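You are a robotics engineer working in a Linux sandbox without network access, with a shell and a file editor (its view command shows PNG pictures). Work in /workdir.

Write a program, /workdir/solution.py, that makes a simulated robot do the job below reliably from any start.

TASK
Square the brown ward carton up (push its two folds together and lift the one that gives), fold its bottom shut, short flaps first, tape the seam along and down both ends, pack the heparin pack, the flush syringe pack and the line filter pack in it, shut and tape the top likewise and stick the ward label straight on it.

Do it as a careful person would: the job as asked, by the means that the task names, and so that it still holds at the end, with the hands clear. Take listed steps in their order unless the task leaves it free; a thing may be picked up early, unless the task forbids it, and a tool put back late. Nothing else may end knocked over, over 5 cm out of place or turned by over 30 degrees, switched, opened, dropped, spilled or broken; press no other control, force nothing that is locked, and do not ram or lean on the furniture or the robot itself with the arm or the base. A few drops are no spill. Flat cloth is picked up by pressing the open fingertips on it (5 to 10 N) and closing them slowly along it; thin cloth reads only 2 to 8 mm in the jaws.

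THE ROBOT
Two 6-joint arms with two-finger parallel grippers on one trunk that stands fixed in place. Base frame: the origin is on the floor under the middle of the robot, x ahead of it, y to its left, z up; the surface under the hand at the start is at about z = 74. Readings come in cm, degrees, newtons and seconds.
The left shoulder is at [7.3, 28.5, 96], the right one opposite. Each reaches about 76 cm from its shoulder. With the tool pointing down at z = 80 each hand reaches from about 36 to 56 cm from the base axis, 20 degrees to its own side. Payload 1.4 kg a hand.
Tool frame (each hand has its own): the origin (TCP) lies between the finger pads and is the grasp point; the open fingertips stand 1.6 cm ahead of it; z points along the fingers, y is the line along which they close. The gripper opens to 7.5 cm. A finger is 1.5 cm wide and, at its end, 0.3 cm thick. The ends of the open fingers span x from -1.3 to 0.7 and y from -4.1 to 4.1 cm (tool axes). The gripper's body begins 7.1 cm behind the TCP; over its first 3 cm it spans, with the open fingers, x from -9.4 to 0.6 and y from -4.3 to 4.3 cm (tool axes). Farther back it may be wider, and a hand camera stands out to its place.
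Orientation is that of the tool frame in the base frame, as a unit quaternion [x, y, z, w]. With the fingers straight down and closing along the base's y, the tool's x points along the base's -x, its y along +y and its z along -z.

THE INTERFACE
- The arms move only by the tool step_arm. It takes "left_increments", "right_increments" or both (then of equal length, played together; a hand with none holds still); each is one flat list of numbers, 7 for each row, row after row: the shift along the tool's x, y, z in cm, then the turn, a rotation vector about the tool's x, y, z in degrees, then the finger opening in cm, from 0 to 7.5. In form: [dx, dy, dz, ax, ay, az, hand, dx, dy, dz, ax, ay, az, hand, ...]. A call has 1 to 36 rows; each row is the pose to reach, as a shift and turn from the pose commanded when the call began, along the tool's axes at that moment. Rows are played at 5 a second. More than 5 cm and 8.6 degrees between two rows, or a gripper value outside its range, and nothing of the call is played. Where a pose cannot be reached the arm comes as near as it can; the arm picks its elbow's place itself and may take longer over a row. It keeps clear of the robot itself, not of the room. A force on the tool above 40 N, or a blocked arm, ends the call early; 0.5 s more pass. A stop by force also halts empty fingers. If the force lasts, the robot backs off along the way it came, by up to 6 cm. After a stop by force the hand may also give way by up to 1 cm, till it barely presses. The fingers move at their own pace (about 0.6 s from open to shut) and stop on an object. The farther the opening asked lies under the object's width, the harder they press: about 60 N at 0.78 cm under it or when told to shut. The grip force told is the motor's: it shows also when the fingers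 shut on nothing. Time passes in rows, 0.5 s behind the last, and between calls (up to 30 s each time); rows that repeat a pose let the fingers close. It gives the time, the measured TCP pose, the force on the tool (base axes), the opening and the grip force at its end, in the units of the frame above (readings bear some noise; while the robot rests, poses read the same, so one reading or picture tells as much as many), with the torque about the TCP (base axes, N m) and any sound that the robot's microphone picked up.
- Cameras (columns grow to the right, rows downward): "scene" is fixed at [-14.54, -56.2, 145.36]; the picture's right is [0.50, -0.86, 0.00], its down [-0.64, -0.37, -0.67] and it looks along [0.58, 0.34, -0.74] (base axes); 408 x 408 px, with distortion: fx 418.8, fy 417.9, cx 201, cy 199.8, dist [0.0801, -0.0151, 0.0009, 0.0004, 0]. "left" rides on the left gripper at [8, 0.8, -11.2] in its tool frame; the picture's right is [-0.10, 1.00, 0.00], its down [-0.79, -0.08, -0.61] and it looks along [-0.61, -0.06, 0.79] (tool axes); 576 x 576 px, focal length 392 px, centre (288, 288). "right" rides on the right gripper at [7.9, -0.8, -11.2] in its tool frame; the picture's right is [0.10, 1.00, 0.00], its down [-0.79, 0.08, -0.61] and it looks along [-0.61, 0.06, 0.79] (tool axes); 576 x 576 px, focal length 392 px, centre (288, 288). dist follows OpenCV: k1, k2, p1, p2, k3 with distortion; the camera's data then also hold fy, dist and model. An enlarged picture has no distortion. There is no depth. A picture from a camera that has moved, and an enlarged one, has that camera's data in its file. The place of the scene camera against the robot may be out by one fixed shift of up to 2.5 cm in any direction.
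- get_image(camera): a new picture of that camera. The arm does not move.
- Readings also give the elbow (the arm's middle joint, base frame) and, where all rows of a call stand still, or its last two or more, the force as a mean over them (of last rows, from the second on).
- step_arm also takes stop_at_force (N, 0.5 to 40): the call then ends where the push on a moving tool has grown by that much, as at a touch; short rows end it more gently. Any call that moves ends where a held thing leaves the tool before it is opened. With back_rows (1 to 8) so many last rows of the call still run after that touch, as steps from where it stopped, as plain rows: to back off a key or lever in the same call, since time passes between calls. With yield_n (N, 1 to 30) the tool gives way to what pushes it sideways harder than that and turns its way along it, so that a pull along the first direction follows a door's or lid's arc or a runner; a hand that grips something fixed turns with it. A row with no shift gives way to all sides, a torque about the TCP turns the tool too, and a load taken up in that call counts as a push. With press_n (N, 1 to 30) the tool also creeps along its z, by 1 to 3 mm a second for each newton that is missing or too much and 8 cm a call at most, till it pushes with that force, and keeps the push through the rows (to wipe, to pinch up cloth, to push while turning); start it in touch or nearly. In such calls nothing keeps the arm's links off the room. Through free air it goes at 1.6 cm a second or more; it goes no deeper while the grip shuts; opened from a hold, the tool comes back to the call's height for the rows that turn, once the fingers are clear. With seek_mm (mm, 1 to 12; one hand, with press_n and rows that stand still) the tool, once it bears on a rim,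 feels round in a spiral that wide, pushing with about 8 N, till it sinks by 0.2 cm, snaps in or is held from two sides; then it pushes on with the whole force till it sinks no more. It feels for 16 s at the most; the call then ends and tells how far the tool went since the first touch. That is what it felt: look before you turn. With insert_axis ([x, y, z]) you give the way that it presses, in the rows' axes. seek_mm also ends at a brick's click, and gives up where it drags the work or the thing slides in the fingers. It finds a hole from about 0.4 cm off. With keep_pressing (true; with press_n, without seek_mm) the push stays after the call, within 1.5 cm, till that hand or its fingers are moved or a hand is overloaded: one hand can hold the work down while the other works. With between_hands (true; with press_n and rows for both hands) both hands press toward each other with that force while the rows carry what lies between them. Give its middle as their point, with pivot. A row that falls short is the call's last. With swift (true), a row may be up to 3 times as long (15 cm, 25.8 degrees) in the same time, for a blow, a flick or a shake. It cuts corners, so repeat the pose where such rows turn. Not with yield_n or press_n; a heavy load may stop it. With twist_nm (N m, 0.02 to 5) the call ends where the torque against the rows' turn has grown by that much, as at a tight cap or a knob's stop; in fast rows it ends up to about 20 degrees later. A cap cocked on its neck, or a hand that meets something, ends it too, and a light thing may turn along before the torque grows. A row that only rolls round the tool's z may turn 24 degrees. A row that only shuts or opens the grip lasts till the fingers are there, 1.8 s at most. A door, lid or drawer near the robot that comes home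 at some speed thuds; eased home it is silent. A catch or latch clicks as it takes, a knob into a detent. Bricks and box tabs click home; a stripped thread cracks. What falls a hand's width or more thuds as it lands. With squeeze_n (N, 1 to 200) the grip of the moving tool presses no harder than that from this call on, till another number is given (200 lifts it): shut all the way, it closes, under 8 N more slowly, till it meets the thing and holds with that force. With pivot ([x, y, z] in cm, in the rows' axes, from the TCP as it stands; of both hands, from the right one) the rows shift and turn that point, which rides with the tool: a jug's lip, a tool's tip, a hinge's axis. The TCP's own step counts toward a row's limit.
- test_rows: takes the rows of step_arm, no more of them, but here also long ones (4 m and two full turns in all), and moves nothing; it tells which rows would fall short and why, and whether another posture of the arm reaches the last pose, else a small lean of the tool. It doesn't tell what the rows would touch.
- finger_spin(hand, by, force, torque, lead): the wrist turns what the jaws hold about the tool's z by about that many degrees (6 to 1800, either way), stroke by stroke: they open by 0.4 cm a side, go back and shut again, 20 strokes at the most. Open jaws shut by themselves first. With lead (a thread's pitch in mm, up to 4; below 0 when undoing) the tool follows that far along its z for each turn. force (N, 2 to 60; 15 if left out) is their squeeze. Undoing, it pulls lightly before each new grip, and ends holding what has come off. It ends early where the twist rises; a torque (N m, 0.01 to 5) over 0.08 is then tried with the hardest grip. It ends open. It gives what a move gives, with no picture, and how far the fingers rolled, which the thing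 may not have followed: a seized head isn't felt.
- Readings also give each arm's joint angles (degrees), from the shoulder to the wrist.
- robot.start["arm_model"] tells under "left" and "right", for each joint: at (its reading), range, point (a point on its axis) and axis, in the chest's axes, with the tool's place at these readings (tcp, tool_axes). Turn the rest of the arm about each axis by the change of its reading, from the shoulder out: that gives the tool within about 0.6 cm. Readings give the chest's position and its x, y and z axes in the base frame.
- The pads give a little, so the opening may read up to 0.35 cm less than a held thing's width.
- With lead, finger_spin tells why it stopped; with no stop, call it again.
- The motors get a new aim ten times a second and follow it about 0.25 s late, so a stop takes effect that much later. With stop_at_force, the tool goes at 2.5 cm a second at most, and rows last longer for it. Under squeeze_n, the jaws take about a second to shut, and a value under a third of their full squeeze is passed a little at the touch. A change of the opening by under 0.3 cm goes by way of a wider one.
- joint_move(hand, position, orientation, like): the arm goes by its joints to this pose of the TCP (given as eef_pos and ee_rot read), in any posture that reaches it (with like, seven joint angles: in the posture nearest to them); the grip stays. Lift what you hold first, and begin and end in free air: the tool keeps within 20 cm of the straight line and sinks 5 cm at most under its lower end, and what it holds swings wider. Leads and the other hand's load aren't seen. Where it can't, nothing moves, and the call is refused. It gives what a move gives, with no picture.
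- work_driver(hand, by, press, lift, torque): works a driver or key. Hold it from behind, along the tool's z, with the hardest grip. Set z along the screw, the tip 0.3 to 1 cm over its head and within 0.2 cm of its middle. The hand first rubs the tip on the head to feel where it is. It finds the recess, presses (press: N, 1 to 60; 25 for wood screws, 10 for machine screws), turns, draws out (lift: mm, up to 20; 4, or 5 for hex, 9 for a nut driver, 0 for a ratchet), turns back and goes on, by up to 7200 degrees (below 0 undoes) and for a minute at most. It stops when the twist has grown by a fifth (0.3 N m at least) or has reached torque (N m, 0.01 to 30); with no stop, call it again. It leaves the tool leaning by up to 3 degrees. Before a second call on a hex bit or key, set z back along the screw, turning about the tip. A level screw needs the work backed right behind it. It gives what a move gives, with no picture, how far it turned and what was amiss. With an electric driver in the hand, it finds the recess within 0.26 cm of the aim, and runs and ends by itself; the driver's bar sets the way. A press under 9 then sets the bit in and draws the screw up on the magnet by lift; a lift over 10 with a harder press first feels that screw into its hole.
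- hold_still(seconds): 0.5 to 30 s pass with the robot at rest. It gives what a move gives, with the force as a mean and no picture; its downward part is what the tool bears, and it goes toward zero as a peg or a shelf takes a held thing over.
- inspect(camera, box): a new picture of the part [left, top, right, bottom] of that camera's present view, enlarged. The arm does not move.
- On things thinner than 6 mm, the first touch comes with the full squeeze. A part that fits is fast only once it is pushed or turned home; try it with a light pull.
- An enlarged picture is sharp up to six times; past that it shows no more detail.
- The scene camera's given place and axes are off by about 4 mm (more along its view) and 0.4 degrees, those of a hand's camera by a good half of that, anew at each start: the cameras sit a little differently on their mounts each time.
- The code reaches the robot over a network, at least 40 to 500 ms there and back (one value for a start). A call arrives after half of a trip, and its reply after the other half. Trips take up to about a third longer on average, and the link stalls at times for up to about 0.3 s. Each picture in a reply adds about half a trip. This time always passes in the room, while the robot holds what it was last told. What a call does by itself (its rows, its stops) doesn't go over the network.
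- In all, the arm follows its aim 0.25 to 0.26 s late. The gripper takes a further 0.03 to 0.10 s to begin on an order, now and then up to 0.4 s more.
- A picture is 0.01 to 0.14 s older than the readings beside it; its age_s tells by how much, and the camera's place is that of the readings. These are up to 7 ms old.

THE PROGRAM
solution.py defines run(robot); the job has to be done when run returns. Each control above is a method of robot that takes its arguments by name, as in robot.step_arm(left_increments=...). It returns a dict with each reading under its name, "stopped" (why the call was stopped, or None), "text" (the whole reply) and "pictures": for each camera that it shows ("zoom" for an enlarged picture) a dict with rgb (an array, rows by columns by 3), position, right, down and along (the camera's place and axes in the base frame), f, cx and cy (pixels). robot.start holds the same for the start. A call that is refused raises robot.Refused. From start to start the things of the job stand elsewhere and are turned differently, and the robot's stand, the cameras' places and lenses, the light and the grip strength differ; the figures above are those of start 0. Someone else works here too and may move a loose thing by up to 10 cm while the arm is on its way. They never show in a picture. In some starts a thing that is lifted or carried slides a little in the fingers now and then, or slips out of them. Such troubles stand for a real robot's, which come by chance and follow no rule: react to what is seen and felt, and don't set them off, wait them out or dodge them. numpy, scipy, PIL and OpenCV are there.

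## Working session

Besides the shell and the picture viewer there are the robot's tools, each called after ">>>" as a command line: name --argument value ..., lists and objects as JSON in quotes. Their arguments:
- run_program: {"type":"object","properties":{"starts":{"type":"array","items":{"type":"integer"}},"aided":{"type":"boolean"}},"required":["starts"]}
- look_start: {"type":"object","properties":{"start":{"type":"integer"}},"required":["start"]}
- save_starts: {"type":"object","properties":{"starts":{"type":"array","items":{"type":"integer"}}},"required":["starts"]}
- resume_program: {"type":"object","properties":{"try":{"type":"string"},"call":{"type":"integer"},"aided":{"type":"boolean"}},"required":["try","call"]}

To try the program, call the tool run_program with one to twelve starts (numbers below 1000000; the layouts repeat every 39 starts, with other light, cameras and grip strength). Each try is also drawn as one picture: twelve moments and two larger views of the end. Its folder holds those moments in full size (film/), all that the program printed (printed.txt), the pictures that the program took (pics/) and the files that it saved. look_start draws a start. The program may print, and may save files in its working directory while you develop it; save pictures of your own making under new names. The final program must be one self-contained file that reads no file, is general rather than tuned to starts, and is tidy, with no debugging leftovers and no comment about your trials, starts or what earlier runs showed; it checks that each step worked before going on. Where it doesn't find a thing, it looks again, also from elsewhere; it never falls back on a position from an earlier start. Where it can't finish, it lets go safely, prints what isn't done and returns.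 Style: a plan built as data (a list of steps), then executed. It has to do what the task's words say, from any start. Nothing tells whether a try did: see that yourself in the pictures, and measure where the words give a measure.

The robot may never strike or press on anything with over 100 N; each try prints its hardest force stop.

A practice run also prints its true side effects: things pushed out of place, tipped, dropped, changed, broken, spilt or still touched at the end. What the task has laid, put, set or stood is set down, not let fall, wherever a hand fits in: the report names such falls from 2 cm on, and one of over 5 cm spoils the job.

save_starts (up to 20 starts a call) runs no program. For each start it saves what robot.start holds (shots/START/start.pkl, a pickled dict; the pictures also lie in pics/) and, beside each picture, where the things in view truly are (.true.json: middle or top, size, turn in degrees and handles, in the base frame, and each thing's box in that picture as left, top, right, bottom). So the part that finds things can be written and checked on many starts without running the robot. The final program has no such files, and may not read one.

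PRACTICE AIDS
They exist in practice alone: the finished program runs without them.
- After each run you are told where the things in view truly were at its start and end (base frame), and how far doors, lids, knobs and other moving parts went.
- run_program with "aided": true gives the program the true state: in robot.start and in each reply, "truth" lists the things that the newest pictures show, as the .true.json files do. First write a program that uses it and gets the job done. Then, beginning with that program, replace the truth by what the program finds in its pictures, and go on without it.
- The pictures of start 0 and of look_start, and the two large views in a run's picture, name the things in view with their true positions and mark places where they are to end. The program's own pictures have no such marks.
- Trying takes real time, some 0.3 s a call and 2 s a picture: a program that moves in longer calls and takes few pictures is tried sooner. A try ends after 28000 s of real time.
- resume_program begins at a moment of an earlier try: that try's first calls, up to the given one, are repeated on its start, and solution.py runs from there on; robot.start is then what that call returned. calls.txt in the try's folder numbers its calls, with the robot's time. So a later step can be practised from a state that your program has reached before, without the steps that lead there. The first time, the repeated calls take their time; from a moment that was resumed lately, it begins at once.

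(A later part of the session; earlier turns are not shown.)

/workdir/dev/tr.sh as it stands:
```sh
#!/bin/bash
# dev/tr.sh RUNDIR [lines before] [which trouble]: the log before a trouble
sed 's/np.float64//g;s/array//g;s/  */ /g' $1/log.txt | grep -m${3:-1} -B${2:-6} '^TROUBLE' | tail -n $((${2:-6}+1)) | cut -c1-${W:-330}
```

```bash
cd /workdir && ls runs | grep ^100 && for s in 122 126; do echo == $s; W=240 dev/tr.sh runs/100_start$s 12; done; cat dev/harness.py | head -120
```

```text
100_start117
100_start118
100_start119
100_start120
100_start121
100_start122
100_start123
100_start124
100_start125
100_start126
100_start91
100_start99
== 122
 packed 47 {'heparin pack': (([ 5.1, -3.6, -8. ]), -3, 0)}
== 8 pack #334 120s cpu 61 
 grip flush syringe pack [59.46 -9.21 40.89] -1 20 10 0.8
 take flush syringe pack -0.01
 carton [ 36.8 -24. 100.8 1.9 0.4 0.1 2.1 0.3] 93 1.0 ('miss', ([0.7, 0.4, 1.5]), 'bbf=90 fbf=90 lbf=90 lw=88 rbf=90 rw=88')
 7 [0.12 0.07 0.13] 10 [ 0.11 -0.39 0.07] 17 [ 0.12 -0.22 0.24] lowered 17 0.24 True
 packed 60 {'flush syringe pack': (([-2.9, 3.8, -8.3]), 1, 0)}
== 9 pack #371 105s cpu 63 
 slide line filter pack right [ 64.77 -28.86] [ 58.77 -39.36] 0 room 2.6
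 touch 0.2 -0.03 0 touch 0.5 0.26 5 touch 0.8 0.36 5 grip line filter pack [ 58.66 -39.69 -11.7 ] -1 12 -10 2.4
 take line filter pack 0.27
Trouble while trying to pack the line filter pack: stopped in row 5 (right hand): the held thing left the tool; the commanded pose is now the measured one
TROUBLE 392 Slip ['pack:2444', 'fetch_pack:2386', 'take:1821', 'move:413', 'play:378']
== 126
== 8 pack #316 116s cpu 59 
 slide flush syringe pack right [65.92 -3.25] [56.92 -6.25] 0 room 2.6
 touch 0.2 -0.07 2 touch 0.5 0.01 5 grip flush syringe pack [57.26 -6.77 99.12] -1 20 10 4.0
 take flush syringe pack -0.04
 carton [ 36.9 -23.3 107. 0.8 0.9 -3.9 2. -0.2] 83 0.9 ('miss', ([-1.2, -0.2, 1.7]), 'bbf=90 fbf=90 lbf=90 lw=89 rbf=90 rw=89')
 carton [ 37.4 -23.8 103.3 0.3 0.4 -0.8 1.8 0.1] 201 0.89 ('miss', ([-0.7, -0.7, -1.9]), 'bbf=90 fbf=90 lbf=90 lw=89 rbf=90 rw=89')
 7 [-0.01 -0.05 0.18] 10 [ 0.1 -0.01 0.1 ] 17 [ 0.09 -0.09 0.22] lowered 17 0.22 True
 packed 62 {'flush syringe pack': (([-2.7, 2. , -8.3]), 7, 3)}
== 9 pack #371 154s cpu 64 
 grip line filter pack [ 52.15 -42.63 32.81] -1 12 0 4.6
 take line filter pack -0.04
Trouble while trying to pack the line filter pack: stopped in row 5 (right hand): the held thing left the tool; the commanded pose is now the measured one
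TROUBLE 381 Slip ['pack:2444', 'fetch_pack:2386', 'take:1821', 'move:413', 'play:378']


# ---- development harness
import pickle, base64, time, traceback
from copy import deepcopy
np.set_printoptions(precision=2, suppress=True, linewidth=190)
KNOWN = ['t:', 'chest', 'stops so far', 'stopped in'] + [h + k for h in SIDE for k in ('_eef', '_ee_rot', '_ft_', '_gripper_w', '_finger_f', '_joint a', '_elbow', '_mean f', ' joints allow')]
LOG = dict(n=0, T={}, fresh=[], views=[], step='')
def note(r):
    if r.get('truth') is not None: LOG['fresh'] = []
    for t in r.get('truth') or []:
        k = t['name'].replace('brown ward carton ', ''); LOG['T'][k] = t; LOG['fresh'].append(k)
_call, _look = Arms.call, Eyes.look
def call(self, name, **kw):
    LOG['n'] += 1; r = _call(self, name, **kw); note(r); LOG['last'] = r
    if name == 'test_rows':
        if 'other arm' in r['text']: print('  ? refused', LOG['n'], [f.name for f in traceback.extract_stack()][-5:-2])
    elif name not in ('get_image', 'inspect'):
        extra = [l[:170] for l in r['text'].split('\n') if not any(l.startswith(p) for p in KNOWN)]
        if extra: print('  !', LOG['n'], extra)
        if 'other arm' in r['text']:
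            A, L = (arm_balls(h, self.read(h), self.width(h)) for h in ('right', 'left')); G = cdist(A[:, :3], L[:, :3]) - A[:, None, 3] - L[None, :, 3]
            i, j = np.unravel_index(G.argmin(), G.shape); print('  ! gap', round(G.min(), 1), i, j, [r[h + '_joint angles'] for h in ('right', 'left')])
    return r
def look(self, *hands):
    out = []
    for h in hands:
        out += _look(self, h); p = LOG['last']['pictures'][h]; P = self.read(h); O = self.pose(OTHER[h])
        LOG['views'].append(dict(n=LOG['n'], step=str(LOG['step']), job=(dict(self.places), self.carton and (self.carton.values, self.carton.height)), hand=h, pic={k: v for k, v in p.items() if k != 'rgb'}, read=(P.p, P.R), width=self.width(h), other=arm_balls(OTHER[h], O, self.width(OTHER[h])),
                                 cal=(self.calibration.offset.copy(), self.calibration.doubt.copy()), T=dict(LOG['T']), fresh=list(LOG['fresh']), tables=deepcopy(self.tables)))
    pickle.dump(LOG['views'], open('views.pkl', 'wb'))
    return out
Arms.call, Eyes.look = call, look
def truth(*tag):
    T = LOG['T']; c = T.get('brown ward carton', {}) if 'brown ward carton' in LOG['fresh'] else {}
    print(f"#{LOG['n']}", *tag, *([c['centre'], c['yaw'], c['tilt']] if c else []), ' '.join(f"{''.join(w[0] for w in k.split())}={t['now']:.0f}" for k, t in sorted(T.items()) if 'now' in t and k in LOG['fresh'] and k != 'back wall' and (abs(t['now']) > .5)))

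def peek(job, *tag): print(f"#{LOG['n']}", *tag)
def check(job, *names):
    T = LOG['T']; out = []
    for n in names or job.places:
        try:
            if n == 'flat carton':
                a = np.array(T['left wall']['centre']); k = np.array(T['back wall']['centre']); p = np.array([*((a * 15 + k * 22) / 37)[:2], bearing(a - k)])
            else: t = T[{'tape gun': 'red tape gun'}.get(n, n)]; p = np.array([*t['centre'][:2], t['yaw']])
            d = job.places[n] - p; d[2] = wrap(d[2], 180); out.append(f'{n[:3]}{d.round(1)}')
        except KeyError: pass
    return ' '.join(out)
def carton_miss(v):
    T = LOG['T']; seen = set(k for d in LOG['views'][-2:] for k in d['fresh'])
    if not all(k in seen for k in ('left wall', 'right wall')): return ''
    a, b = np.array(T['left wall']['centre']), np.array(T['right wall']['centre'])
    return 'miss', np.r_[v[:2] - (a + b)[:2] / 2, wrap(v[2] - bearing(a - b), 180)].round(1), ' '.join(f"{''.join(w[0] for w in k.split())}={t['now']:.0f}" for k, t in sorted(T.items()) if 'now' in t and k in seen and k != 'back wall' and abs(t['now']) > 3)
def gun_miss(job, frame, v):
    T = LOG['T']
    if not all(k in LOG['fresh'] for k in ('red tape gun', 'left wall', 'right wall')): return ''
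    a, b = np.array(T['left wall']['centre']), np.array(T['right wall']['centre']); B = level(*(a + b)[:2] / 2, 0, bearing(a - b))
    return 'miss', (level(*v[:2], 0, v[2]).local(frame.at(0, 0, 2.9)) - B.local(T['red tape gun']['centre'])).round(1), T['red tape gun']['tilt']
def snapshot(job, name):
    state = {k: v for k, v in job.__dict__.items() if k not in ('robot', 'reading')}
    def plain(o):
        if isinstance(o, (Pose, Box, Desk, Carton, Calibration)): return ('@', type(o).__name__, plain(o.__dict__))
        if isinstance(o, dict): return {k: plain(v) for k, v in o.items()}
        if isinstance(o, (tuple, list)): return type(o)(plain(v) for v in o)
        return o
    pickle.dump((plain(state), LOG['T']), open(f"state_{LOG['n']:03d}_{name}.pkl", 'wb'))
def restore(job, blob):
    def rich(o):
        if isinstance(o, tuple) and len(o) == 3 and isinstance(o[0], str) and o[0] == '@':
            x = object.__new__(globals()[o[1]]); x.__dict__.update(rich(o[2])); return x
        if isinstance(o, dict): return {k: rich(v) for k, v in o.items()}
        if isinstance(o, (tuple, list)): return type(o)(rich(v) for v in o)
        return o
    state, LOG['T'] = pickle.loads(base64.b64decode(blob)); job.__dict__.update(rich(state))
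RESUME = None
LAST = 99
import builtins
def begin(job):
    global print
    file = open('log.txt', 'w')
    def print(*a, **k):
        builtins.print(*a, **k, file=file, flush=True)
        if str(a[0]).startswith(('Trouble', 'Not done', 'The carton')): builtins.print(LOG['n'], str(a[0])[:150])
    note(job.robot.start)
    if RESUME and job.robot.start.get('t', 0) > 5: restore(job, RESUME[2]); LOG['n'] = RESUME[0]; return RESUME[1]
    return 0
def where(e): print('TROUBLE', LOG['n'], type(e).__name__, [f'{f.name}:{f.lineno}' for f in traceback.extract_tb(e.__traceback__)][1:])
def ended(job, k, t): print(f"== {k} {PLAN[k][1]} #{LOG['n']} {time.time() - t:.0f}s cpu {time.process_time():.0f}", check(job) if k == 0 else ''); snapshot(job, k + 1)

def label_miss(job, hand):
    t = LOG['T'].get('ward label'); return t and (job.pose(hand).local(t['centre']).round(1), t['yaw'], t['tilt'])
def label_on(job):
    T = LOG['T']; t = T['ward label']; a, b = np.array(T['left wall']['centre']), np.array(T['right wall']['centre']); B = level(*(a + b)[:2] / 2, TABLE + ON_BOTTOM, bearing(a - b))
    return 'true', B.local(t['centre']).round(1), round(wrap(t['yaw'] - B.yaw)), t['tilt'], t.get('foot_top_z'), 'ward label' in LOG['fresh']
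```

```bash
cd /workdir && grep -n "return_gun" runs/100_start91/log.txt | head -3; tail -n 90 runs/100_start91/log.txt | cut -c1-220; cat src/g_slide.py
```

```text
257:TROUBLE 957 Trouble ['return_gun:1915', 'turn_gun:1875']
260:TROUBLE 966 Trouble ['return_gun:1915', 'turn_gun:1875']
267:TROUBLE 1027 Trouble ['return_gun:1921']
 13.5,-4.8: 5.3 -1.1 -5.1;  ! 741 ["right hand out of reach, approached as far as the arm can: row 1 (row 1: the arm would meet the robot's body; short by 0.4 cm and 3.0 degrees)"]
 15.3,-4.8: 7.1 -1.1 -5.1;  ! 742 ["right hand out of reach, approached as far as the arm can: row 1 (row 1: the arm would meet the robot's body; short by 0.3 cm and 3.0 degrees)"]
 18,-5.5: 9.8 -1.1 -5.8;  ! 743 ["right hand out of reach, approached as far as the arm can: row 1 (row 1: the arm would meet the robot's body; short by 0.3 cm and 3.0 degrees)"]
 20.5,-6: 12.3 -1.1 -6.3;  ! 744 ["right hand out of reach, approached as far as the arm can: row 1 (row 1: the arm would meet the robot's body; short by 0.3 cm and 3.0 degrees)"]
 23,-6.5: 14.8 -1.1 -6.8;  ! 745 ["right hand out of reach, approached as far as the arm can: row 1 (row 1: the arm would meet the robot's body; short by 0.3 cm and 3.0 degrees)"]
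 25,-6.5: 16.8 -1.1 -6.8;  ! 746 ["right hand out of reach, approached as far as the arm can: row 1 (row 1: the arm would meet the robot's body; short by 0.4 cm and 3.0 degrees)"]
Trouble while trying to tape the top: right hand out of reach, approached as far as the arm can: row 1 (row 1: the arm would meet the robot's body; short by 0.4 cm and 3.0 degrees)
TROUBLE 746 Trouble ['tape:2077', 'run_gun:2045', 'move:413', 'play:378']
  ! 750 ['heard: rip']
  ! 755 ['left hand out of reach, approached as far as the arm can: row 18 (row 18: joint 4 at its end (1 is at the shoulder); short by 1.1 cm and 2.0 degrees)']
Trouble while freeing the hands: left hand out of reach, approached as far as the arm can: row 18 (row 18: joint 4 at its end (1 is at the shoulder); short by 1.1 cm and 2.0 degrees)
TROUBLE 755 Trouble ['free_hands:2690', 'rest:605', 'travel:597', 'play:378']
Trouble while freeing the hands: the left hand does not reach that far
TROUBLE 756 Trouble ['free_hands:2689', 'back_off:2678', 'insist:276', 'move:413', 'play:366', 'rows:352', 'for_motors:339']
  ! 760 ['heard: snap, rip, snap']
   carton [ 38.2 -17.4 123.4  -8.3  88.7  90.6  87.7  96.8] 174 0.58 ('miss', array([ 5.2, -5. , 10.3]), 'btf=90 ftf=90 lbf=90 ltf=90 lw=90 rtf=90 rw=90')
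   carton [ 33.2  -9.8 113.    0.2  90.3  76.   90.2  71.4] 353 0.64 ('miss', array([0.4, 0.1, 4.7]), 'btf=90 ftf=90 lbf=90 ltf=90 lw=90 rtf=90 rw=90')
   carton [ 33.6  -9.5 112.    0.7  90.   85.9  85.3  85.6] 492 0.79 ('miss', array([0.8, 0.4, 3.7]), 'btf=90 ftf=90 lbf=90 ltf=90 lw=90 rtf=90 rw=90')
   carton [ 33.6  -9.  109.4   0.1  90.   85.9  85.2  85.5] 240 0.93 ('miss', array([0.8, 0.9, 1.1]), 'btf=90 ftf=90 lbf=90 ltf=90 lw=90 rtf=90 rw=90')
   carton [ 33.6  -9.4 107.8   0.1  90.   86.   85.2  85.6] 111 0.89 
   tape ####################. .........#####.....
Trouble while trying to tape the top: no room for the right hand (leaflet)
TROUBLE 779 Trouble ['tape:2075', 'straighten:2319', 'carry:2300', 'clamps:2294', 'choose:544']
   carton [ 33.6  -9.5 109.    0.6  90.1  87.6  83.   90.7] 257 0.91 ('miss', array([0.8, 0.4, 0.7]), 'btf=90 ftf=90 lbf=90 ltf=90 lw=90 rtf=90 rw=90')
   carton [ 33.5  -9.6 109.    0.6  90.1  87.6  83.   90.7] 259 0.91 ('miss', array([0.7, 0.3, 0.7]), 'btf=90 ftf=90 lbf=90 ltf=90 lw=90 rtf=90 rw=90')
   carton [ 33.8  -9.3 111.    0.5  90.1  87.6  83.   90.7] 113 0.88 ('miss', array([1. , 0.6, 2.7]), 'btf=90 ftf=90 lbf=90 ltf=90 lw=90 rtf=90 rw=90')
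   tape ####################. .........#####.....
#800 carried
   carton [ 37.7 -18.1 123.5   0.1  90.1  86.8  83.4  90.6] 260 0.92 ('miss', array([0.8, 0.2, 0.8]), 'btf=90 ftf=90 lbf=90 ltf=90 lw=90 rtf=90 rw=90')
   slide tape gun right [ 36.72 -43.22] [ 32.22 -43.22] 0 room 3.0
   touch 0.2 0.3 2   touch 0.5 0.35 11   touch 0.8 0.42 21   stage [ 19. -41. -43.] [ 25. -52. -44.] [ 33. -44.  56.]
   take tape gun -0.01
   take tape gun 0.0
   gun in hand [ 0.  -0.3  0.   0.   0.   0. ] [ 0.01 -0.02 -0.2   0.08 -0.73 -0.08] [0.39 0.37 0.4  1.43 1.53 1.41] 39 0.89 [ 0.06  0.09 -0.03] 
#852 shut [7.09 0.04 0.69]
 -14.2,-5.1: 0.5 1.4 -1.3;  ! 854 ['heard: rip']
 -12.4,-4.8: 1.1 1.4 -1.1 rip;  ! 855 ['heard: rip']
 -12.4,-4.6: 0.7 1.0 -0.6 rip;  ! 856 ['heard: rip']
 -12.4,-3.6: 0.7 0.3 0.0 rip; -12.4,-2: 0.7 0.0 0.2;  ! 858 ['heard: rip']
 -12.4,0.2: 0.6 0.1 -0.2 rip;  ! 859 ['heard: rip']
 -12.05,1.2: -3.0 -0.2 -0.1 rip;  ! 860 ['heard: rip']
 -11.2,1.6: -2.7 -0.2 0.3 rip; -8,1.6: -0.3 0.4 0.2;  ! 862 ['heard: rip']
 -4,1.6: 0.1 0.3 0.1 rip;  ! 863 ['heard: rip']
 -0.3,1.6: 0.0 0.2 0.1 rip;#863 half
   hold [ 3.  -5.7  0.6] [-0.72  0.26 -0.64] (np.float64(1.530924366549749), 'arm')
  ! 871 ['heard: rip, rip']
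 3.5,1.6: 0.0 0.3 0.1 rip rip;  ! 872 ['heard: rip']
 7,1.6: 0.4 -0.2 0.1 rip;  ! 873 ['heard: rip, rip']
 10.5,1.6: 0.9 -0.9 0.3 rip rip; 13.4,1: -1.5 0.2 1.6; 13.1,-1: -0.5 -0.1 1.2;  ! 879 ['heard: rip']
 12.3,-1.3: 0.8 -0.2 -0.3 rip;  ! 881 ['heard: rip']
 12.3,-2.4: 0.9 0.1 -0.5 rip;  ! 883 ['heard: rip']
 12.3,-3.5: 0.9 0.1 -0.2 rip; 12.3,-4.6: 0.9 0.2 -0.0;  ! 885 ['heard: snap, rip']
 12.3,-4.7: 0.9 0.1 -0.1 snap rip;#885 down
 13.2,-4.8: 1.3 -0.3 0.2; 13.5,-4.8: 1.1 -0.0 0.3; 15.3,-4.8: 1.0 0.3 0.2; 18,-5.5: 1.0 -0.2 0.4; 20.5,-6: 1.0 0.0 0.4;  ! 891 ['heard: snap']
 23,-6.5: 0.8 -0.2 0.6 snap;   carton [ 37.9 -18.3 123.6   0.1  90.   90.   90.   90. ] 259 0.87 ('miss', array([0.9, 0.3, 1.2]), 'btf=90 ftf=90 lbf=90 ltf=90 lw=90 rtf=90 rw=90')
   carton [ 38.  -18.4 123.5  -0.1  90.   50.   90.   50.1] 185 0.71 ('miss', array([1. , 0.3, 1.1]), 'btf=90 ftf=90 lbf=90 ltf=90 lw=90 rtf=90 rw=90')
   carton [ 37.8 -18.3 123.3   0.1  90.   90.   90.   90. ] 114 0.92 ('miss', array([0.8, 0.3, 0.9]), 'bbf=90 btf=90 ftf=90 lbf=90 ltf=90 lw=90 rtf=90 rw=90')
   tape ##################### ###########........
== 14 tape #906 889s cpu 195 
   carton [ 37.9 -18.3 123.6   0.1  90.   90.   90.   90. ] 257 0.87 ('miss', array([0.9, 0.3, 1.2]), 'btf=90 ftf=90 lbf=90 ltf=90 lw=90 rtf=90 rw=90')
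   label way right (60, 15, -90) (60, 24, -90) [ 0.  -2.8  0.6] 90.0 0.4 1.2
   label at [ 72.83  -0.48 214.61] war[ 0.4 -0.1 -0.4]
#922 label pinched 0.0 (array([ 2.4, -0.7,  4.7]), -145.0, 0)
#925 label peeled 0.0 (array([2.6, 2. , 4.8]), -142.0, 32)
   label seen [ -0.41  -3.17  86.09  37.79 -18.09 122.43] [0.24 0.07 1.3 ] 53 1.0 ('true', array([-0.2, -3.3,  1.2]), 86, 6, [85.0, 87.1], True)
   hold [-1.51 -4.6   0.6 ] [-0.63  0.11 -0.77] (np.float64(1.1021856823325504), 'arm')
#936 label held ('true', array([-0.1, -3.4,  1.2]), 88, 11, [85.0, 87.1], True)
#939 label left ('true', array([-0. , -3.3,  0.2]), 88, 0, [85.0, 85.0], True)
   label seen [  0.01  -3.66  87.58  37.85 -18.54 123.6 ] [0.1  0.07 0.91] 70 0.97 ('true', array([-0. , -3.3,  0.2]), 88, 0, [85.0, 85.0], True)
   label seen [ -0.01  -3.67  87.62  38.75 -18.07 123.08] [0.1  0.08 1.01] 68 0.94 ('true', array([-0. , -3.2,  0.2]), 88, 0, [84.9, 85.0], True)
== 15 stick_label #955 167s cpu 210 
Trouble while trying to put the tape gun back: there is no room to turn the tape gun
TROUBLE 957 Trouble ['return_gun:1915', 'turn_gun:1875']
   carton [ 38.9 -17.9 123.1  -0.1  81.4  90.5  87.7  88.5] 240 0.79 ('miss', array([0.9, 0.3, 1. ]), 'btf=90 ftf=90 lbf=90 ltf=90 lw=90 rtf=90 rw=90')
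Trouble while trying to put the tape gun back: there is no room to turn the tape gun
TROUBLE 966 Trouble ['return_gun:1915', 'turn_gun:1875']
   carton [ 38.9 -18.  123.1  -0.   79.5  86.9  87.9  87.4] 230 0.79 ('miss', array([0.9, 0.2, 1. ]), 'btf=90 ftf=90 lbf=90 ltf=90 lw=90 rtf=90 rw=90')
   take tape gun -0.02
   slide tape gun right [ 26.1  -52.75] [ 19.22 -40.82] 1 room 3.0
   touch 0.2 0.06 0   touch 0.5 0.39 1   touch 0.8 0.53 10   touch 1.1 0.76 13   touch 1.4 0.91 20   slide tape gun right [ 20.45 -44.08] [ 19.22 -40.82] -42 room 1.9
   touch 0.2 0.18 0   touch 0.5 0.45 0   touch 0.8 0.74 0   touch 1.1 0.95 8   touch 1.4 1.23 8   touch 1.7 1.33 25   slide tape gun right [ 20.45 -44.01] [ 19.22 -40.82] -40 room 2.0
   touch 0.2 0.09 1   touch 0.5 0.42 0   touch 0.8 0.69 1   touch 1.1 1.0 6   touch 1.4 1.22 8   touch 1.7 1.36 21Trouble while trying to put the tape gun back: the tape gun does not slide back to its place
TROUBLE 1027 Trouble ['return_gun:1921']
   carton [ 38.8 -17.3 123.1  -0.   78.5  89.3  87.6  87.1] 263 0.88 ('miss', array([0.9, 0.5, 0.9]), 'btf=90 ftf=90 lbf=90 ltf=90 lw=90 rtf=90 rw=90')
Trouble while trying to put the tape gun back: there is no room to turn the tape gun
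TROUBLE 1035 Trouble ['return_gun:1915', 'turn_gun:1875']
   carton [ 39.1 -17.3 123.5  -0.5  77.6  85.   88.3  87.3] 255 0.87 ('miss', array([1.1, 0.5, 1.3]), 'btf=90 ftf=90 lbf=90 ltf=90 lw=90 rtf=90 rw=90')
Trouble while trying to put the tape gun back: there is no room to turn the tape gun
TROUBLE 1049 Trouble ['return_gun:1915', 'turn_gun:1875']
Not done: put the tape gun back; clear the hands


# ---------------------------------------------------------------- sliding things over the table under a fingertip

STEPS = [(i, j) for i in (-1, 0, 1) for j in (-1, 0, 1) if i or j]
SHIFTS = np.stack(np.meshgrid(*[np.arange(-33, 33.1, 1.5)] * 2, [0], indexing='ij'), axis=-1)[:, :, 0]
PRESS_SPOTS = {'flat carton': [(x, y, 1.1) for x in (-8, 0, 9) for y in (-4, 4)], 'tape gun': [HUB + heading(a) * 2.4 for a in range(0, 360, 90)],
               **{name: [np.array([s * (size[0] / 2 - 2.2), 0, size[2]]) for s in (0, -1, 1)] for name, (_, size) in PACKS.items()}}


class Slider(Scene):
    def slide_way(self, name, accept):
        """The frames along the easiest way to a place that is accepted."""
        start = foot(self.places[name])
        balls, obstacles = carried(start, BALLS[name]), Obstacles({**self.things, **(TRUNK if name in PACKS else {})}, (name,))
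        gaps = np.array([obstacles.gaps((balls + np.insert(row, 3, 0, axis=1)[:, None]).reshape(-1, 4)).min(axis=0).reshape(len(row), -1).min(axis=1)
                         for row in SHIFTS])
        spots = start.p + SHIFTS
        reach = np.min([np.linalg.norm(spots - shoulder(hand) * [1, 1, 0] - Z * TABLE, axis=2) for hand in SIDE], axis=0)
        toll = 1 + 12 * ramp(gaps, 2.5, 0) + 200 * ramp(gaps, 0, -4) + 500 * ((self.desk.margin(spots) < 4) | (reach > 69))
        cost, home = np.full(gaps.shape, np.inf), (len(gaps) // 2,) * 2
        cost[home] = 0
        for _ in range(70):
            around = np.pad(cost, 1, constant_values=np.inf)
            cost = np.min([cost] + [np.roll(around, step, (0, 1))[1:-1, 1:-1] + toll * np.hypot(*step) for step in STEPS], axis=0)
        for cell in zip(*np.unravel_index(np.argsort(cost, axis=None), cost.shape)):
            if cost[cell] < 450 and (gaps[cell] > 1.5 - 0.5 * self.setbacks or cell == home) and accept(start + SHIFTS[cell]):
                cells = [cell]
                while cells[-1] != home:
                    cells.append(min((tuple(np.clip(np.add(cells[-1], step), 0, len(cost) - 1)) for step in STEPS), key=cost.__getitem__))
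                shifts = np.array([SHIFTS[cell] for cell in cells[::-1]])
                shifts[1:-1] = (shifts[:-2] + shifts[1:-1] + shifts[2:]) / 3
                return [start + shift for shift in shifts]
        return None

    def slide_poses(self, frames, choice):
        spot, R = choice
        return [placing(frame.at(spot), frame.R @ frames[0].R.T @ R, TIP) for frame in frames]

    def slide_choice(self, name, frames, **options):
        """The hand, and its spot on the thing and its axes, that suit this way best; and the room they leave."""
        flat, results = name == 'flat carton', []
        keys = [frames[k] for k in sorted({0, len(frames) // 3, 2 * len(frames) // 3, len(frames) - 1})]
        for hand in SIDE:
            point = frames[len(frames) // 2].p
            if flat:
                ways = postures(hand, point, (-40, -20, 0, 20, 40), (55, 70)) + postures(hand, point, (0,), (90,), range(-90, 91, 30))
            else:
                ways = postures(hand, point, (-36, -18, 0, 18, 36), (48, 54, 66, 80, 95), (-90, -45, 0, 45, 90), 66)
            # A wide thing follows best when it is pressed at its front; a pack, which may tip, in its middle.
            costs = [0.4 * abs(spot[0]) if name in PACKS else 0.04 * (frames[0].at(spot) - frames[-1].at(spot)) @ frames[0].R @ unit(spot)
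                     for spot in PRESS_SPOTS[name]]
            choices = [(cost + more, (spot, R)) for cost, R in ways for more, spot in zip(costs, PRESS_SPOTS[name])]
            results.append((*self.best(hand, choices, lambda choice: [pose + Z * 0.5 for pose in self.slide_poses(keys, choice)], enough=1.8,
                                       opening=OPEN * flat, skip=(name, 'table')[:1 + flat], other=self.resting(OTHER[hand]), **options), hand))
        _, choice, room, _, hand = max(results, key=lambda result: result[0])
        return hand, choice, room

    def slide(self, name, frames, force):
        """Slides a thing along the frames and finds it anew. Stops short where no hand can follow."""
        hand, choice, room = self.slide_choice(name, frames)
        while room < 0.3 and len(frames) > 4:
            frames = frames[:len(frames) * 2 // 3]
            hand, choice, room = self.slide_choice(name, frames)
        if room < 0.1:
            raise Trouble('no hand gets at the ' + name)
        print('   slide', name, hand, frames[0].p[:2], frames[-1].p[:2], round(frames[-1].yaw - frames[0].yaw), 'room', round(room, 1))  #dev
        self.rest(OTHER[hand])
        back = Z * 3 - choice[1][:, 2] * 3
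        self.arrive(hand, self.slide_poses(frames, choice)[0] + back, OPEN * (name == 'flat carton'))
        seen = self.command[hand]
        if self.locate(name, hand, self.look(hand)) > 2.5:
            return
        found = foot(self.places[name])
        error = found.at(choice[0]) - frames[0].at(choice[0])
        poses = [pose + error * (1 - k / len(frames)) for k, pose in enumerate(self.slide_poses(frames, choice))]
        if self.command[hand].gap(seen)[0] > 3:
            self.travel(hand, poses[0] + back)
        self.move(hand, poses[0] + Z * 1.8, speed=2)
        self.settle(hand, tries=1)
        sink = self.touch(hand, poses[0] + Z * 0.8, -Z) - 0.8
        ahead = [ZERO] + [unit(b.p - a.p + 1e-6) for a, b in zip(poses, poses[1:])]
        self.move(hand, *[pushing(hand, pose - Z * sink, (way * 0.35 - Z) * force) for pose, way in zip(poses, ahead)], speed=1.2, spin=3, rows=2)
        self.move(hand, poses[-1] + Z * 1.5, poses[-1] + back, speed=1.5)
        self.put(name, (*frames[-1].p[:2], self.places[name][2] + wrap(frames[-1].yaw - frames[0].yaw)))
        self.locate(name, hand, self.look(hand))

    def shift_until(self, name, accept, force=7):
        """Slides a thing until its place is accepted; accept(frame, slack) is asked with more slack for a place yet to be reached."""
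        for _ in range(5):
            if accept(foot(self.places[name]), 0):
                return
            frames = self.slide_way(name, lambda frame: accept(frame, 1))
            if not frames:
                raise Trouble('there is no way to slide the ' + name)
            self.slide(name, frames, force)
        raise Trouble('the %s does not slide where it should' % name)
```

```bash
cd /workdir && awk '/== 13 /{f=1} f' runs/100_start91/log.txt | head -48 | cut -c1-260; echo; for s in 122 126; do awk '/TROUBLE/{f=1} f' runs/100_start$s/log.txt | head -12 | cut -c1-220; echo; done
```

```text
== 13 fold_long_flaps #616 113s cpu 138 
#620 carried
   carton [ 37.6 -16.1 125.3  -0.2  85.5  41.3  84.8  42.5] 223 0.9 ('miss', array([0.9, 0.5, 1.3]), 'btf=41 ftf=43 lbf=90 ltf=86 lw=90 rbf=90 rtf=86 rw=90')
   take tape gun -0.01
   gun in hand [ 0.  -0.2  0.   0.   0.   0. ] [-0.02 -0.03 -0.1  -0.02 -0.31 -0.1 ] [0.37 0.37 0.37 1.39 1.27 1.4 ] 43 0.9 [0.03 0.01 0.1 ] ('miss', array([-0.9,  0.1,  0.3]), 90)
Trouble while trying to tape the top: stopped in row 18 (left hand): the force on the tool passed its limit at 41 N (the readings are from after the stop); the commanded pose is now the measured one
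TROUBLE 641 Trouble ['tape:2077', 'run_gun:2036', 'shut_flaps:1981', 'play:378']
   carton [ 38.1 -16.7 125.2  -0.3  86.   46.4  83.6  48.1] 253 0.89 ('miss', array([1. , 0.5, 1.1]), 'btf=49 ftf=49 lbf=90 ltf=87 lw=90 rbf=90 rtf=87 rw=90')
   stage [ 19. -41. -43.] [ 25. -52. -44.] [ 33. -44.  56.]
   take tape gun -0.01
   take tape gun 0.0
   gun in hand [ 0.   -0.2  -0.5   0.38  3.   -0.38] [-0.17 -0.03 -0.36 -0.01  3.89 -0.07] [0.4  0.37 0.38 1.4  1.38 1.39] 40 0.95 [-0.03 -0.05  0.06] ('miss', array([-0.7,  0.1,  0.5]), 88)
#688 shut [ 9.75  0.08 -0.07]
 -14.2,-5.1: 0.9 1.3 -0.9; -12.4,-4.8: 0.8 1.2 -0.5;  ! 691 ['heard: rip']
 -12.4,-4.6: 0.3 0.7 -0.2 rip;  ! 692 ['heard: snap, rip']
 -12.4,-3.6: 0.3 0.1 0.2 snap rip;  ! 693 ['heard: rip']
 -12.4,-2: 0.3 -0.2 0.2 rip;  ! 694 ['heard: rip']
 -12.4,0.2: 0.3 -0.1 -0.1 rip; -12.05,1.2: 0.6 -0.2 0.1; -11.2,1.6: 1.4 -0.5 0.3;  ! 697 ['heard: rip, rip']
 -8,1.6: 0.9 1.0 -0.8 rip rip;  ! 698 ['heard: rip']
 -4,1.6: -0.6 1.3 -0.9 rip;  ! 699 ['heard: rip']
 -0.3,1.6: -0.4 0.9 -0.9 rip;#699 half
   hold [ 3.  -5.7  0.6] [-0.72  0.27 -0.64] (np.float64(1.697067841335895), 'arm')
  ! 707 ['heard: rip']
  ! 708 ['heard: rip, rip']
 3.5,1.6: -0.8 0.5 -0.9 rip rip;  ! 709 ['heard: rip']
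 7,1.6: 0.2 -0.3 -0.7 rip; 10.5,1.6: 1.5 -1.8 -0.2; 13.4,1: 1.3 -1.5 -0.9; 13.1,-1: 2.7 -2.0 -2.4; 12.3,-1.3: 3.6 -2.3 -2.8; 13.6,-1.3: 2.9 -1.7 -2.6; 12.3,-1.3: 3.7 -1.8 -2.8; 12.3,-2.4: 4.7 -1.9 -3.7; 13.6,-2.4: 3.7 -1.3 -3.0; 12.3,-2.4: 4.6 -1.4 -3.1; 12.3,
 13.6,-3.5: 5.4 -1.1 -4.0;  ! 732 ["right hand out of reach, approached as far as the arm can: row 3 (row 3: the arm would meet the robot's body; short by 0.3 cm and 4.0 degrees)"]
 12.3,-3.5: 4.1 -1.1 -3.8;  ! 733 ["right hand out of reach, approached as far as the arm can: row 1 (row 1: the arm would meet the robot's body; short by 0.5 cm and 3.0 degrees)"]
 12.3,-4.6: 4.1 -1.1 -4.9;  ! 734 ["right hand out of reach, approached as far as the arm can: row 1 (row 1: the arm would meet the robot's body; short by 0.5 cm and 1.0 degrees)"]
 13.6,-4.6: 5.4 -1.1 -4.9;  ! 735 ["right hand out of reach, approached as far as the arm can: row 1 (row 1: the arm would meet the robot's body; short by 0.5 cm and 2.0 degrees)"]
 12.3,-4.6: 4.1 -1.1 -4.9;  ! 736 ["right hand out of reach, approached as far as the arm can: row 1 (row 1: the arm would meet the robot's body; short by 0.5 cm and 1.0 degrees)"]
 12.3,-4.7: 4.1 -1.1 -5.0;  ! 737 ["right hand out of reach, approached as far as the arm can: row 1 (row 1: the arm would meet the robot's body; short by 0.5 cm and 1.0 degrees)"]
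 13.6,-4.7: 5.4 -1.1 -5.0;  ! 738 ["right hand out of reach, approached as far as the arm can: row 1 (row 1: the arm would meet the robot's body; short by 0.5 cm and 1.0 degrees)"]
 12.3,-4.7: 4.1 -1.1 -5.0;#738 down
  ! 739 ["right hand out of reach, approached as far as the arm can: row 1 (row 1: the arm would meet the robot's body; short by 0.5 cm and 3.0 degrees)"]
 13.2,-4.8: 5.0 -1.1 -5.1;  ! 740 ["right hand out of reach, approached as far as the arm can: row 1 (row 1: the arm would meet the robot's body; short by 0.3 cm and 3.0 degrees)"]
 13.5,-4.8: 5.3 -1.1 -5.1;  ! 741 ["right hand out of reach, approached as far as the arm can: row 1 (row 1: the arm would meet the robot's body; short by 0.4 cm and 3.0 degrees)"]
 15.3,-4.8: 7.1 -1.1 -5.1;  ! 742 ["right hand out of reach, approached as far as the arm can: row 1 (row 1: the arm would meet the robot's body; short by 0.3 cm and 3.0 degrees)"]
 18,-5.5: 9.8 -1.1 -5.8;  ! 743 ["right hand out of reach, approached as far as the arm can: row 1 (row 1: the arm would meet the robot's body; short by 0.3 cm and 3.0 degrees)"]
 20.5,-6: 12.3 -1.1 -6.3;  ! 744 ["right hand out of reach, approached as far as the arm can: row 1 (row 1: the arm would meet the robot's body; short by 0.3 cm and 3.0 degrees)"]
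 23,-6.5: 14.8 -1.1 -6.8;  ! 745 ["right hand out of reach, approached as far as the arm can: row 1 (row 1: the arm would meet the robot's body; short by 0.3 cm and 3.0 degrees)"]
 25,-6.5: 16.8 -1.1 -6.8;  ! 746 ["right hand out of reach, approached as far as the arm can: row 1 (row 1: the arm would meet the robot's body; short by 0.4 cm and 3.0 degrees)"]
Trouble while trying to tape the top: right hand out of reach, approached as far as the arm can: row 1 (row 1: the arm would meet the robot's body; short by 0.4 cm and 3.0 degrees)
TROUBLE 746 Trouble ['tape:2077', 'run_gun:2045', 'move:413', 'play:378']
  ! 750 ['heard: rip']
  ! 755 ['left hand out of reach, approached as far as the arm can: row 18 (row 18: joint 4 at its end (1 is at the shoulder); short by 1.1 cm and 2.0 degrees)']
Trouble while freeing the hands: left hand out of reach, approached as far as the arm can: row 18 (row 18: joint 4 at its end (1 is at the shoulder); short by 1.1 cm and 2.0 degrees)
TROUBLE 755 Trouble ['free_hands:2690', 'rest:605', 'travel:597', 'play:378']

TROUBLE 392 Slip ['pack:2444', 'fetch_pack:2386', 'take:1821', 'move:413', 'play:378']
   carton [ 35.4 -24.6  98.8   2.8   0.6  -1.5   1.6   0. ] 219 0.98 ('miss', array([0.6, 0.4, 1.8]), 'bbf=90 lbf=90 lw=88 rbf=90 rw=88')
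   packed 4 {'line filter pack': (array([-16.8, -18.4,  -8.8]), 76, 0)}
#413 carried
   carton [ 36.1 -24.4 101.2   2.8   1.7  -2.    1.4  -0.3] 217 0.99 ('miss', array([0.5, 0.3, 1.7]), 'bbf=90 fbf=90 lbf=90 lw=88 rbf=90 rw=88')
   grip line filter pack [ 57.41 -38.25  -2.76] -1 12 0 1.6
   take line filter pack -0.03
   carton [ 36.1 -24.3 101.4   2.5   0.9  -2.    1.3  -0.1] 106 0.98 ('miss', array([0.6, 0.4, 1.9]), 'bbf=90 fbf=90 lbf=90 lw=88 rbf=90 rw=88')
  7 [-0.06 -0.27 -0.12]  10 [-0.12 -0.22  0.11]  17 [ 0.11  0.1  -0.08] lowered 17 -0.08 True
   packed 28 {'line filter pack': (array([-5.9, -4. , -8.1]), 1, 0)}
== 10 pack #456 219s cpu 73 
#466 carried

TROUBLE 381 Slip ['pack:2444', 'fetch_pack:2386', 'take:1821', 'move:413', 'play:378']
   carton [ 36.9 -23.9 102.8   0.4   0.5  -1.9   2.4   0.7] 233 0.97 ('miss', array([-0.7, -0.6, -2. ]), 'bbf=90 lbf=90 lw=89 rbf=90 rw=89')
   packed 5 {'line filter pack': (array([-20.6, -11.7,  -8.8]), -70, 0)}
   grip line filter pack [ 51.83 -42.83  31.21] -1 12 0 4.6
   take line filter pack -0.06
   carton [ 36.9 -23.8 103.3   0.5  -0.   -1.5   2.2   0.4] 104 0.97 ('miss', array([-0.7, -0.5, -1.5]), 'bbf=90 fbf=90 lbf=90 lw=89 rbf=90 rw=89')
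  7 [0.1  0.22 0.19]  10 [0.09 0.22 0.2 ]  17 [0.2  0.43 0.12] lowered 17 0.12 True
   packed 31 {'line filter pack': (array([-5.3, -5.9, -8.1]), 3, 0)}
== 10 pack #429 151s cpu 69 
#439 carried
   carton [ 41.9 -23.5 108.6   0.3   1.5  -0.4   2.2  -0.1] 207 0.98 ('miss', array([-0.8, -0.8, -1.8]), 'bbf=90 fbf=90 lbf=90 lw=89 rbf=90 rw=89')
== 11 straighten #443 33s cpu 72 
```

```bash
cd /workdir && for s in 119 121 123 124 125; do echo "=========== $s"; n=$(grep -c '^TROUBLE' runs/100_start$s/log.txt); for k in $(seq 1 $n); do W=230 dev/tr.sh runs/100_start$s 7 $k; echo --; done; done
```

```text
=========== 119
 hold [-1.07 0.57 0.6 ] [-0.55 0.67 -0.5 ] ((1.1219842097738877), 'carton inner flap')
#664 label held ('true', ([-0.1, 2.9, 1.2]), 92, 4, [84.9, 87.0], True)
#667 label left ('true', ([3.5, 3.8, 1.1]), 88, 8, [85.0, 86.8], True)
 label seen [ -0.78 2.87 90.14 40.8 -23.42 124.43] [ 2. 2. 10.] 0 0.0 ('true', ([ 3.5, 6.3, 11.4]), 95, 94, [89.4, 102.9], True)
 label seen [ -3.99 3.13 88.46 40.74 -23.31 124.54] [0.37 1.99 9.52] 5 0.09 ('true', ([ 4. , 9.6, 14.7]), 78, 92, [92.8, 106.2], True)
 label seen [ -0.78 2.87 90.14 40.98 -23.39 123.96] [ 2. 2. 10.] 2 0.02 ('true', ([4. , 5.3, 5.6]), 121, 65, [85.0, 95.8], True)
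Trouble while trying to stick the label on: the label has not stayed on the carton
TROUBLE 676 Trouble ['stick_label:2637']
--
=========== 121
#164 down
 carton [ 37.8 -19.4 117. -1.2 -23.8 -0.3 0.7 -0.2] 238 0.93 ('miss', ([0.5, 0.1, 0.4]), 'lbf=-23 lw=89 rw=89')
== 1 square_up #170 422s cpu 34 
 slide tape gun right [ 13.81 -49.99] [ 13.81 -52.99] 0 room 2.1
 touch 0.2 0.09 1 touch 0.5 0.33 10 touch 0.8 0.38 18 stage [ 14. -50. -57.] [ 14. -53. -56.] [ 18. -53. -16.]
 ! 186 ["right hand out of reach, approached as far as the arm can: row 3 (row 3: the arm would meet the robot's body; short by 0.3 cm and 0.0 degrees)"]
Trouble while trying to lay the tape gun ready: right hand out of reach, approached as far as the arm can: row 3 (row 3: the arm would meet the robot's body; short by 0.3 cm and 0.0 degrees)
TROUBLE 186 Trouble ['stage_gun:1909', 'turn_gun:1876', 'take:1810', 'move:413', 'play:378']
--
=========== 123
 slide flush syringe pack right [61.03 -8.13] [59.53 -9.63] 0 room 2.6
 touch 0.2 0.03 6 touch 0.5 0.12 5 slide flush syringe pack right [59.97 -9.47] [58.47 -9.47] 0 room 2.7
 touch 0.2 -0.07 6 touch 0.5 -0.02 9 grip flush syringe pack [ 58.64 -9.4 -34.78] -1 20 -10 4.1
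 take flush syringe pack 0.23
 carton [ 37.9 -22.3 111.9 1.6 -0.3 1.7 1.5 0.6] 85 1.0 ('miss', ([-1.1, -0.4, -1.4]), 'bbf=90 fbf=90 lbf=90 lw=88 rbf=90 rw=88')
 carton [ 38. -22.4 112.4 1.8 -1.5 1. -0.4 0.9] 197 0.88 ('miss', ([-1. , -0.6, -0.8]), 'bbf=90 fbf=90 lbf=90 lw=88 rw=88')
Trouble while trying to pack the flush syringe pack: the carton has left its site
TROUBLE 413 Trouble ['pack:2452']
--
 7,1.6: -0.2 0.3 0.0 rip; ! 681 ['heard: rip, rip']
 10.5,1.6: 0.3 -0.2 0.2 rip rip; 13.4,1: -0.5 -0.2 1.0; 13.1,-1: 0.1 -0.2 0.6; ! 687 ['heard: rip']
 12.3,-1.3: -0.1 -0.0 0.1 rip; ! 689 ['heard: rip']
 12.3,-2.4: -0.0 0.0 -0.2 rip; 12.3,-3.5: -0.1 0.1 -0.0; ! 692 ['heard: rip']
 12.3,-4.6: -0.1 0.1 0.0 rip; 12.3,-4.7: -0.1 0.0 -0.1;#693 down
 13.2,-4.8: 0.7 -0.3 -0.6; 13.5,-4.8: 0.6 0.1 -0.8; 15.3,-4.8: 1.2 -0.0 -0.9; 18,-5.5: 1.1 -0.1 -0.9; 20.5,-6: 1.0 -0.3 -0.8; ! 699 ['heard: snap']
 23,-6.5: 1.1 -0.1 -0.7 snap;Trouble while trying to tape the top: stopped in row 1 (right hand): the force on the tool passed its limit at 40 N (the readings are from after the stop); the commanded pose is now the measured one
TROUBLE 707 Trouble ['tape:2077', 'run_gun:2049', 'lay:1842', 'grip:416', 'play:378']
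--
=========== 124
 slide heparin pack right [ 64.6 -10.36] [ 61.6 -10.36] 0 room 3.1
 grip heparin pack [ 60.92 -9.81 -13.84] -1 20 -10 2.6
 slide heparin pack right [ 64.5 -10.19] [ 61.5 -10.19] 0 room 3.0
 grip heparin pack [ 60.9 -9.75 -13.03] -1 20 -10 2.4
 slide heparin pack right [ 64.29 -10.03] [ 61.29 -10.03] 0 room 2.9
 grip heparin pack [ 60.86 -9.68 -13.08] -1 20 -10 2.4
Trouble while trying to pack the heparin pack: the heparin pack could not be taken
TROUBLE 357 Trouble ['pack:2444', 'fetch_pack:2390']
--
 slide heparin pack right [ 64.36 -10.09] [ 61.36 -10.09] 0 room 3.0
 grip heparin pack [ 60.81 -9.87 -13.44] -1 20 -10 2.3
 slide heparin pack right [ 64.24 -10.02] [ 61.24 -10.02] 0 room 2.9
 grip heparin pack [ 60.79 -9.87 -13.22] -1 20 -10 2.3
 slide heparin pack right [ 64.19 -10.06] [ 61.19 -10.06] 0 room 2.9
 grip heparin pack [ 60.72 -9.91 -13.06] -1 20 -10 2.1
Trouble while trying to pack the heparin pack: the heparin pack could not be taken
TROUBLE 397 Trouble ['pack:2444', 'fetch_pack:2390']
--
=========== 125
#78 rolled 75
#81 hanging [ 32.36 -14.21 86.6 ] [ 41.66 -34.15 86.6 ]
#82 down
 carton [ 38.2 -24.3 118.2 -2.2 -23.8 -0.5 -1.8 -0.7] 255 0.96 ('miss', ([-0.7, -0.7, -1.2]), 'lbf=-24 lw=88 rw=88')
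== 1 square_up #88 281s cpu 34 
 slide tape gun right [ 4.51 -48.78] [ 4.51 -51.78] 0 room 1.8
 touch 0.2 0.29 1 touch 0.5 0.42 18 touch 0.8 0.67 27Trouble while trying to lay the tape gun ready: stopped in row 4 (right hand): the force on the tool passed its limit at 44 N (the readings are from after the stop); the command
TROUBLE 98 Trouble ['stage_gun:1885', 'shift_until:1332', 'slide:1319', 'move:413', 'play:378']
--
 label seen [ -0.44 -3.99 90.44 39.44 -21.85 122.75] [0.08 0.08 1.02] 52 0.72 ('true', ([-0.5, -3.7, 0.3]), 91, 0, [84.9, 85.2], True)
 label seen [ -0.53 -4.03 90.64 40.44 -21.78 124.85] [0.09 0.08 1. ] 50 0.71 ('true', ([-0.5, -3.7, 0.2]), 90, 0, [84.9, 85.0], True)
== 15 stick_label #773 177s cpu 133 
 take tape gun -0.05
 slide tape gun right [ 4.39 -51.38] [ 4.51 -48.78] -1 room 1.8
 touch 0.2 0.23 0 touch 0.5 0.33 17 touch 0.8 0.46 25 ! 797 ["right hand out of reach, approached as far as the arm can: row 14 (row 14: the arm would meet the robot's body; short by 0.4 cm and 0.0 degrees)"]
Trouble while trying to put the tape gun back: right hand out of reach, approached as far as the arm can: row 14 (row 14: the arm would meet the robot's body; short by 0.4 cm and 0.0 degrees)
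TROUBLE 797 Trouble ['return_gun:1920', 'slide:1319', 'move:413', 'play:378']
--
```

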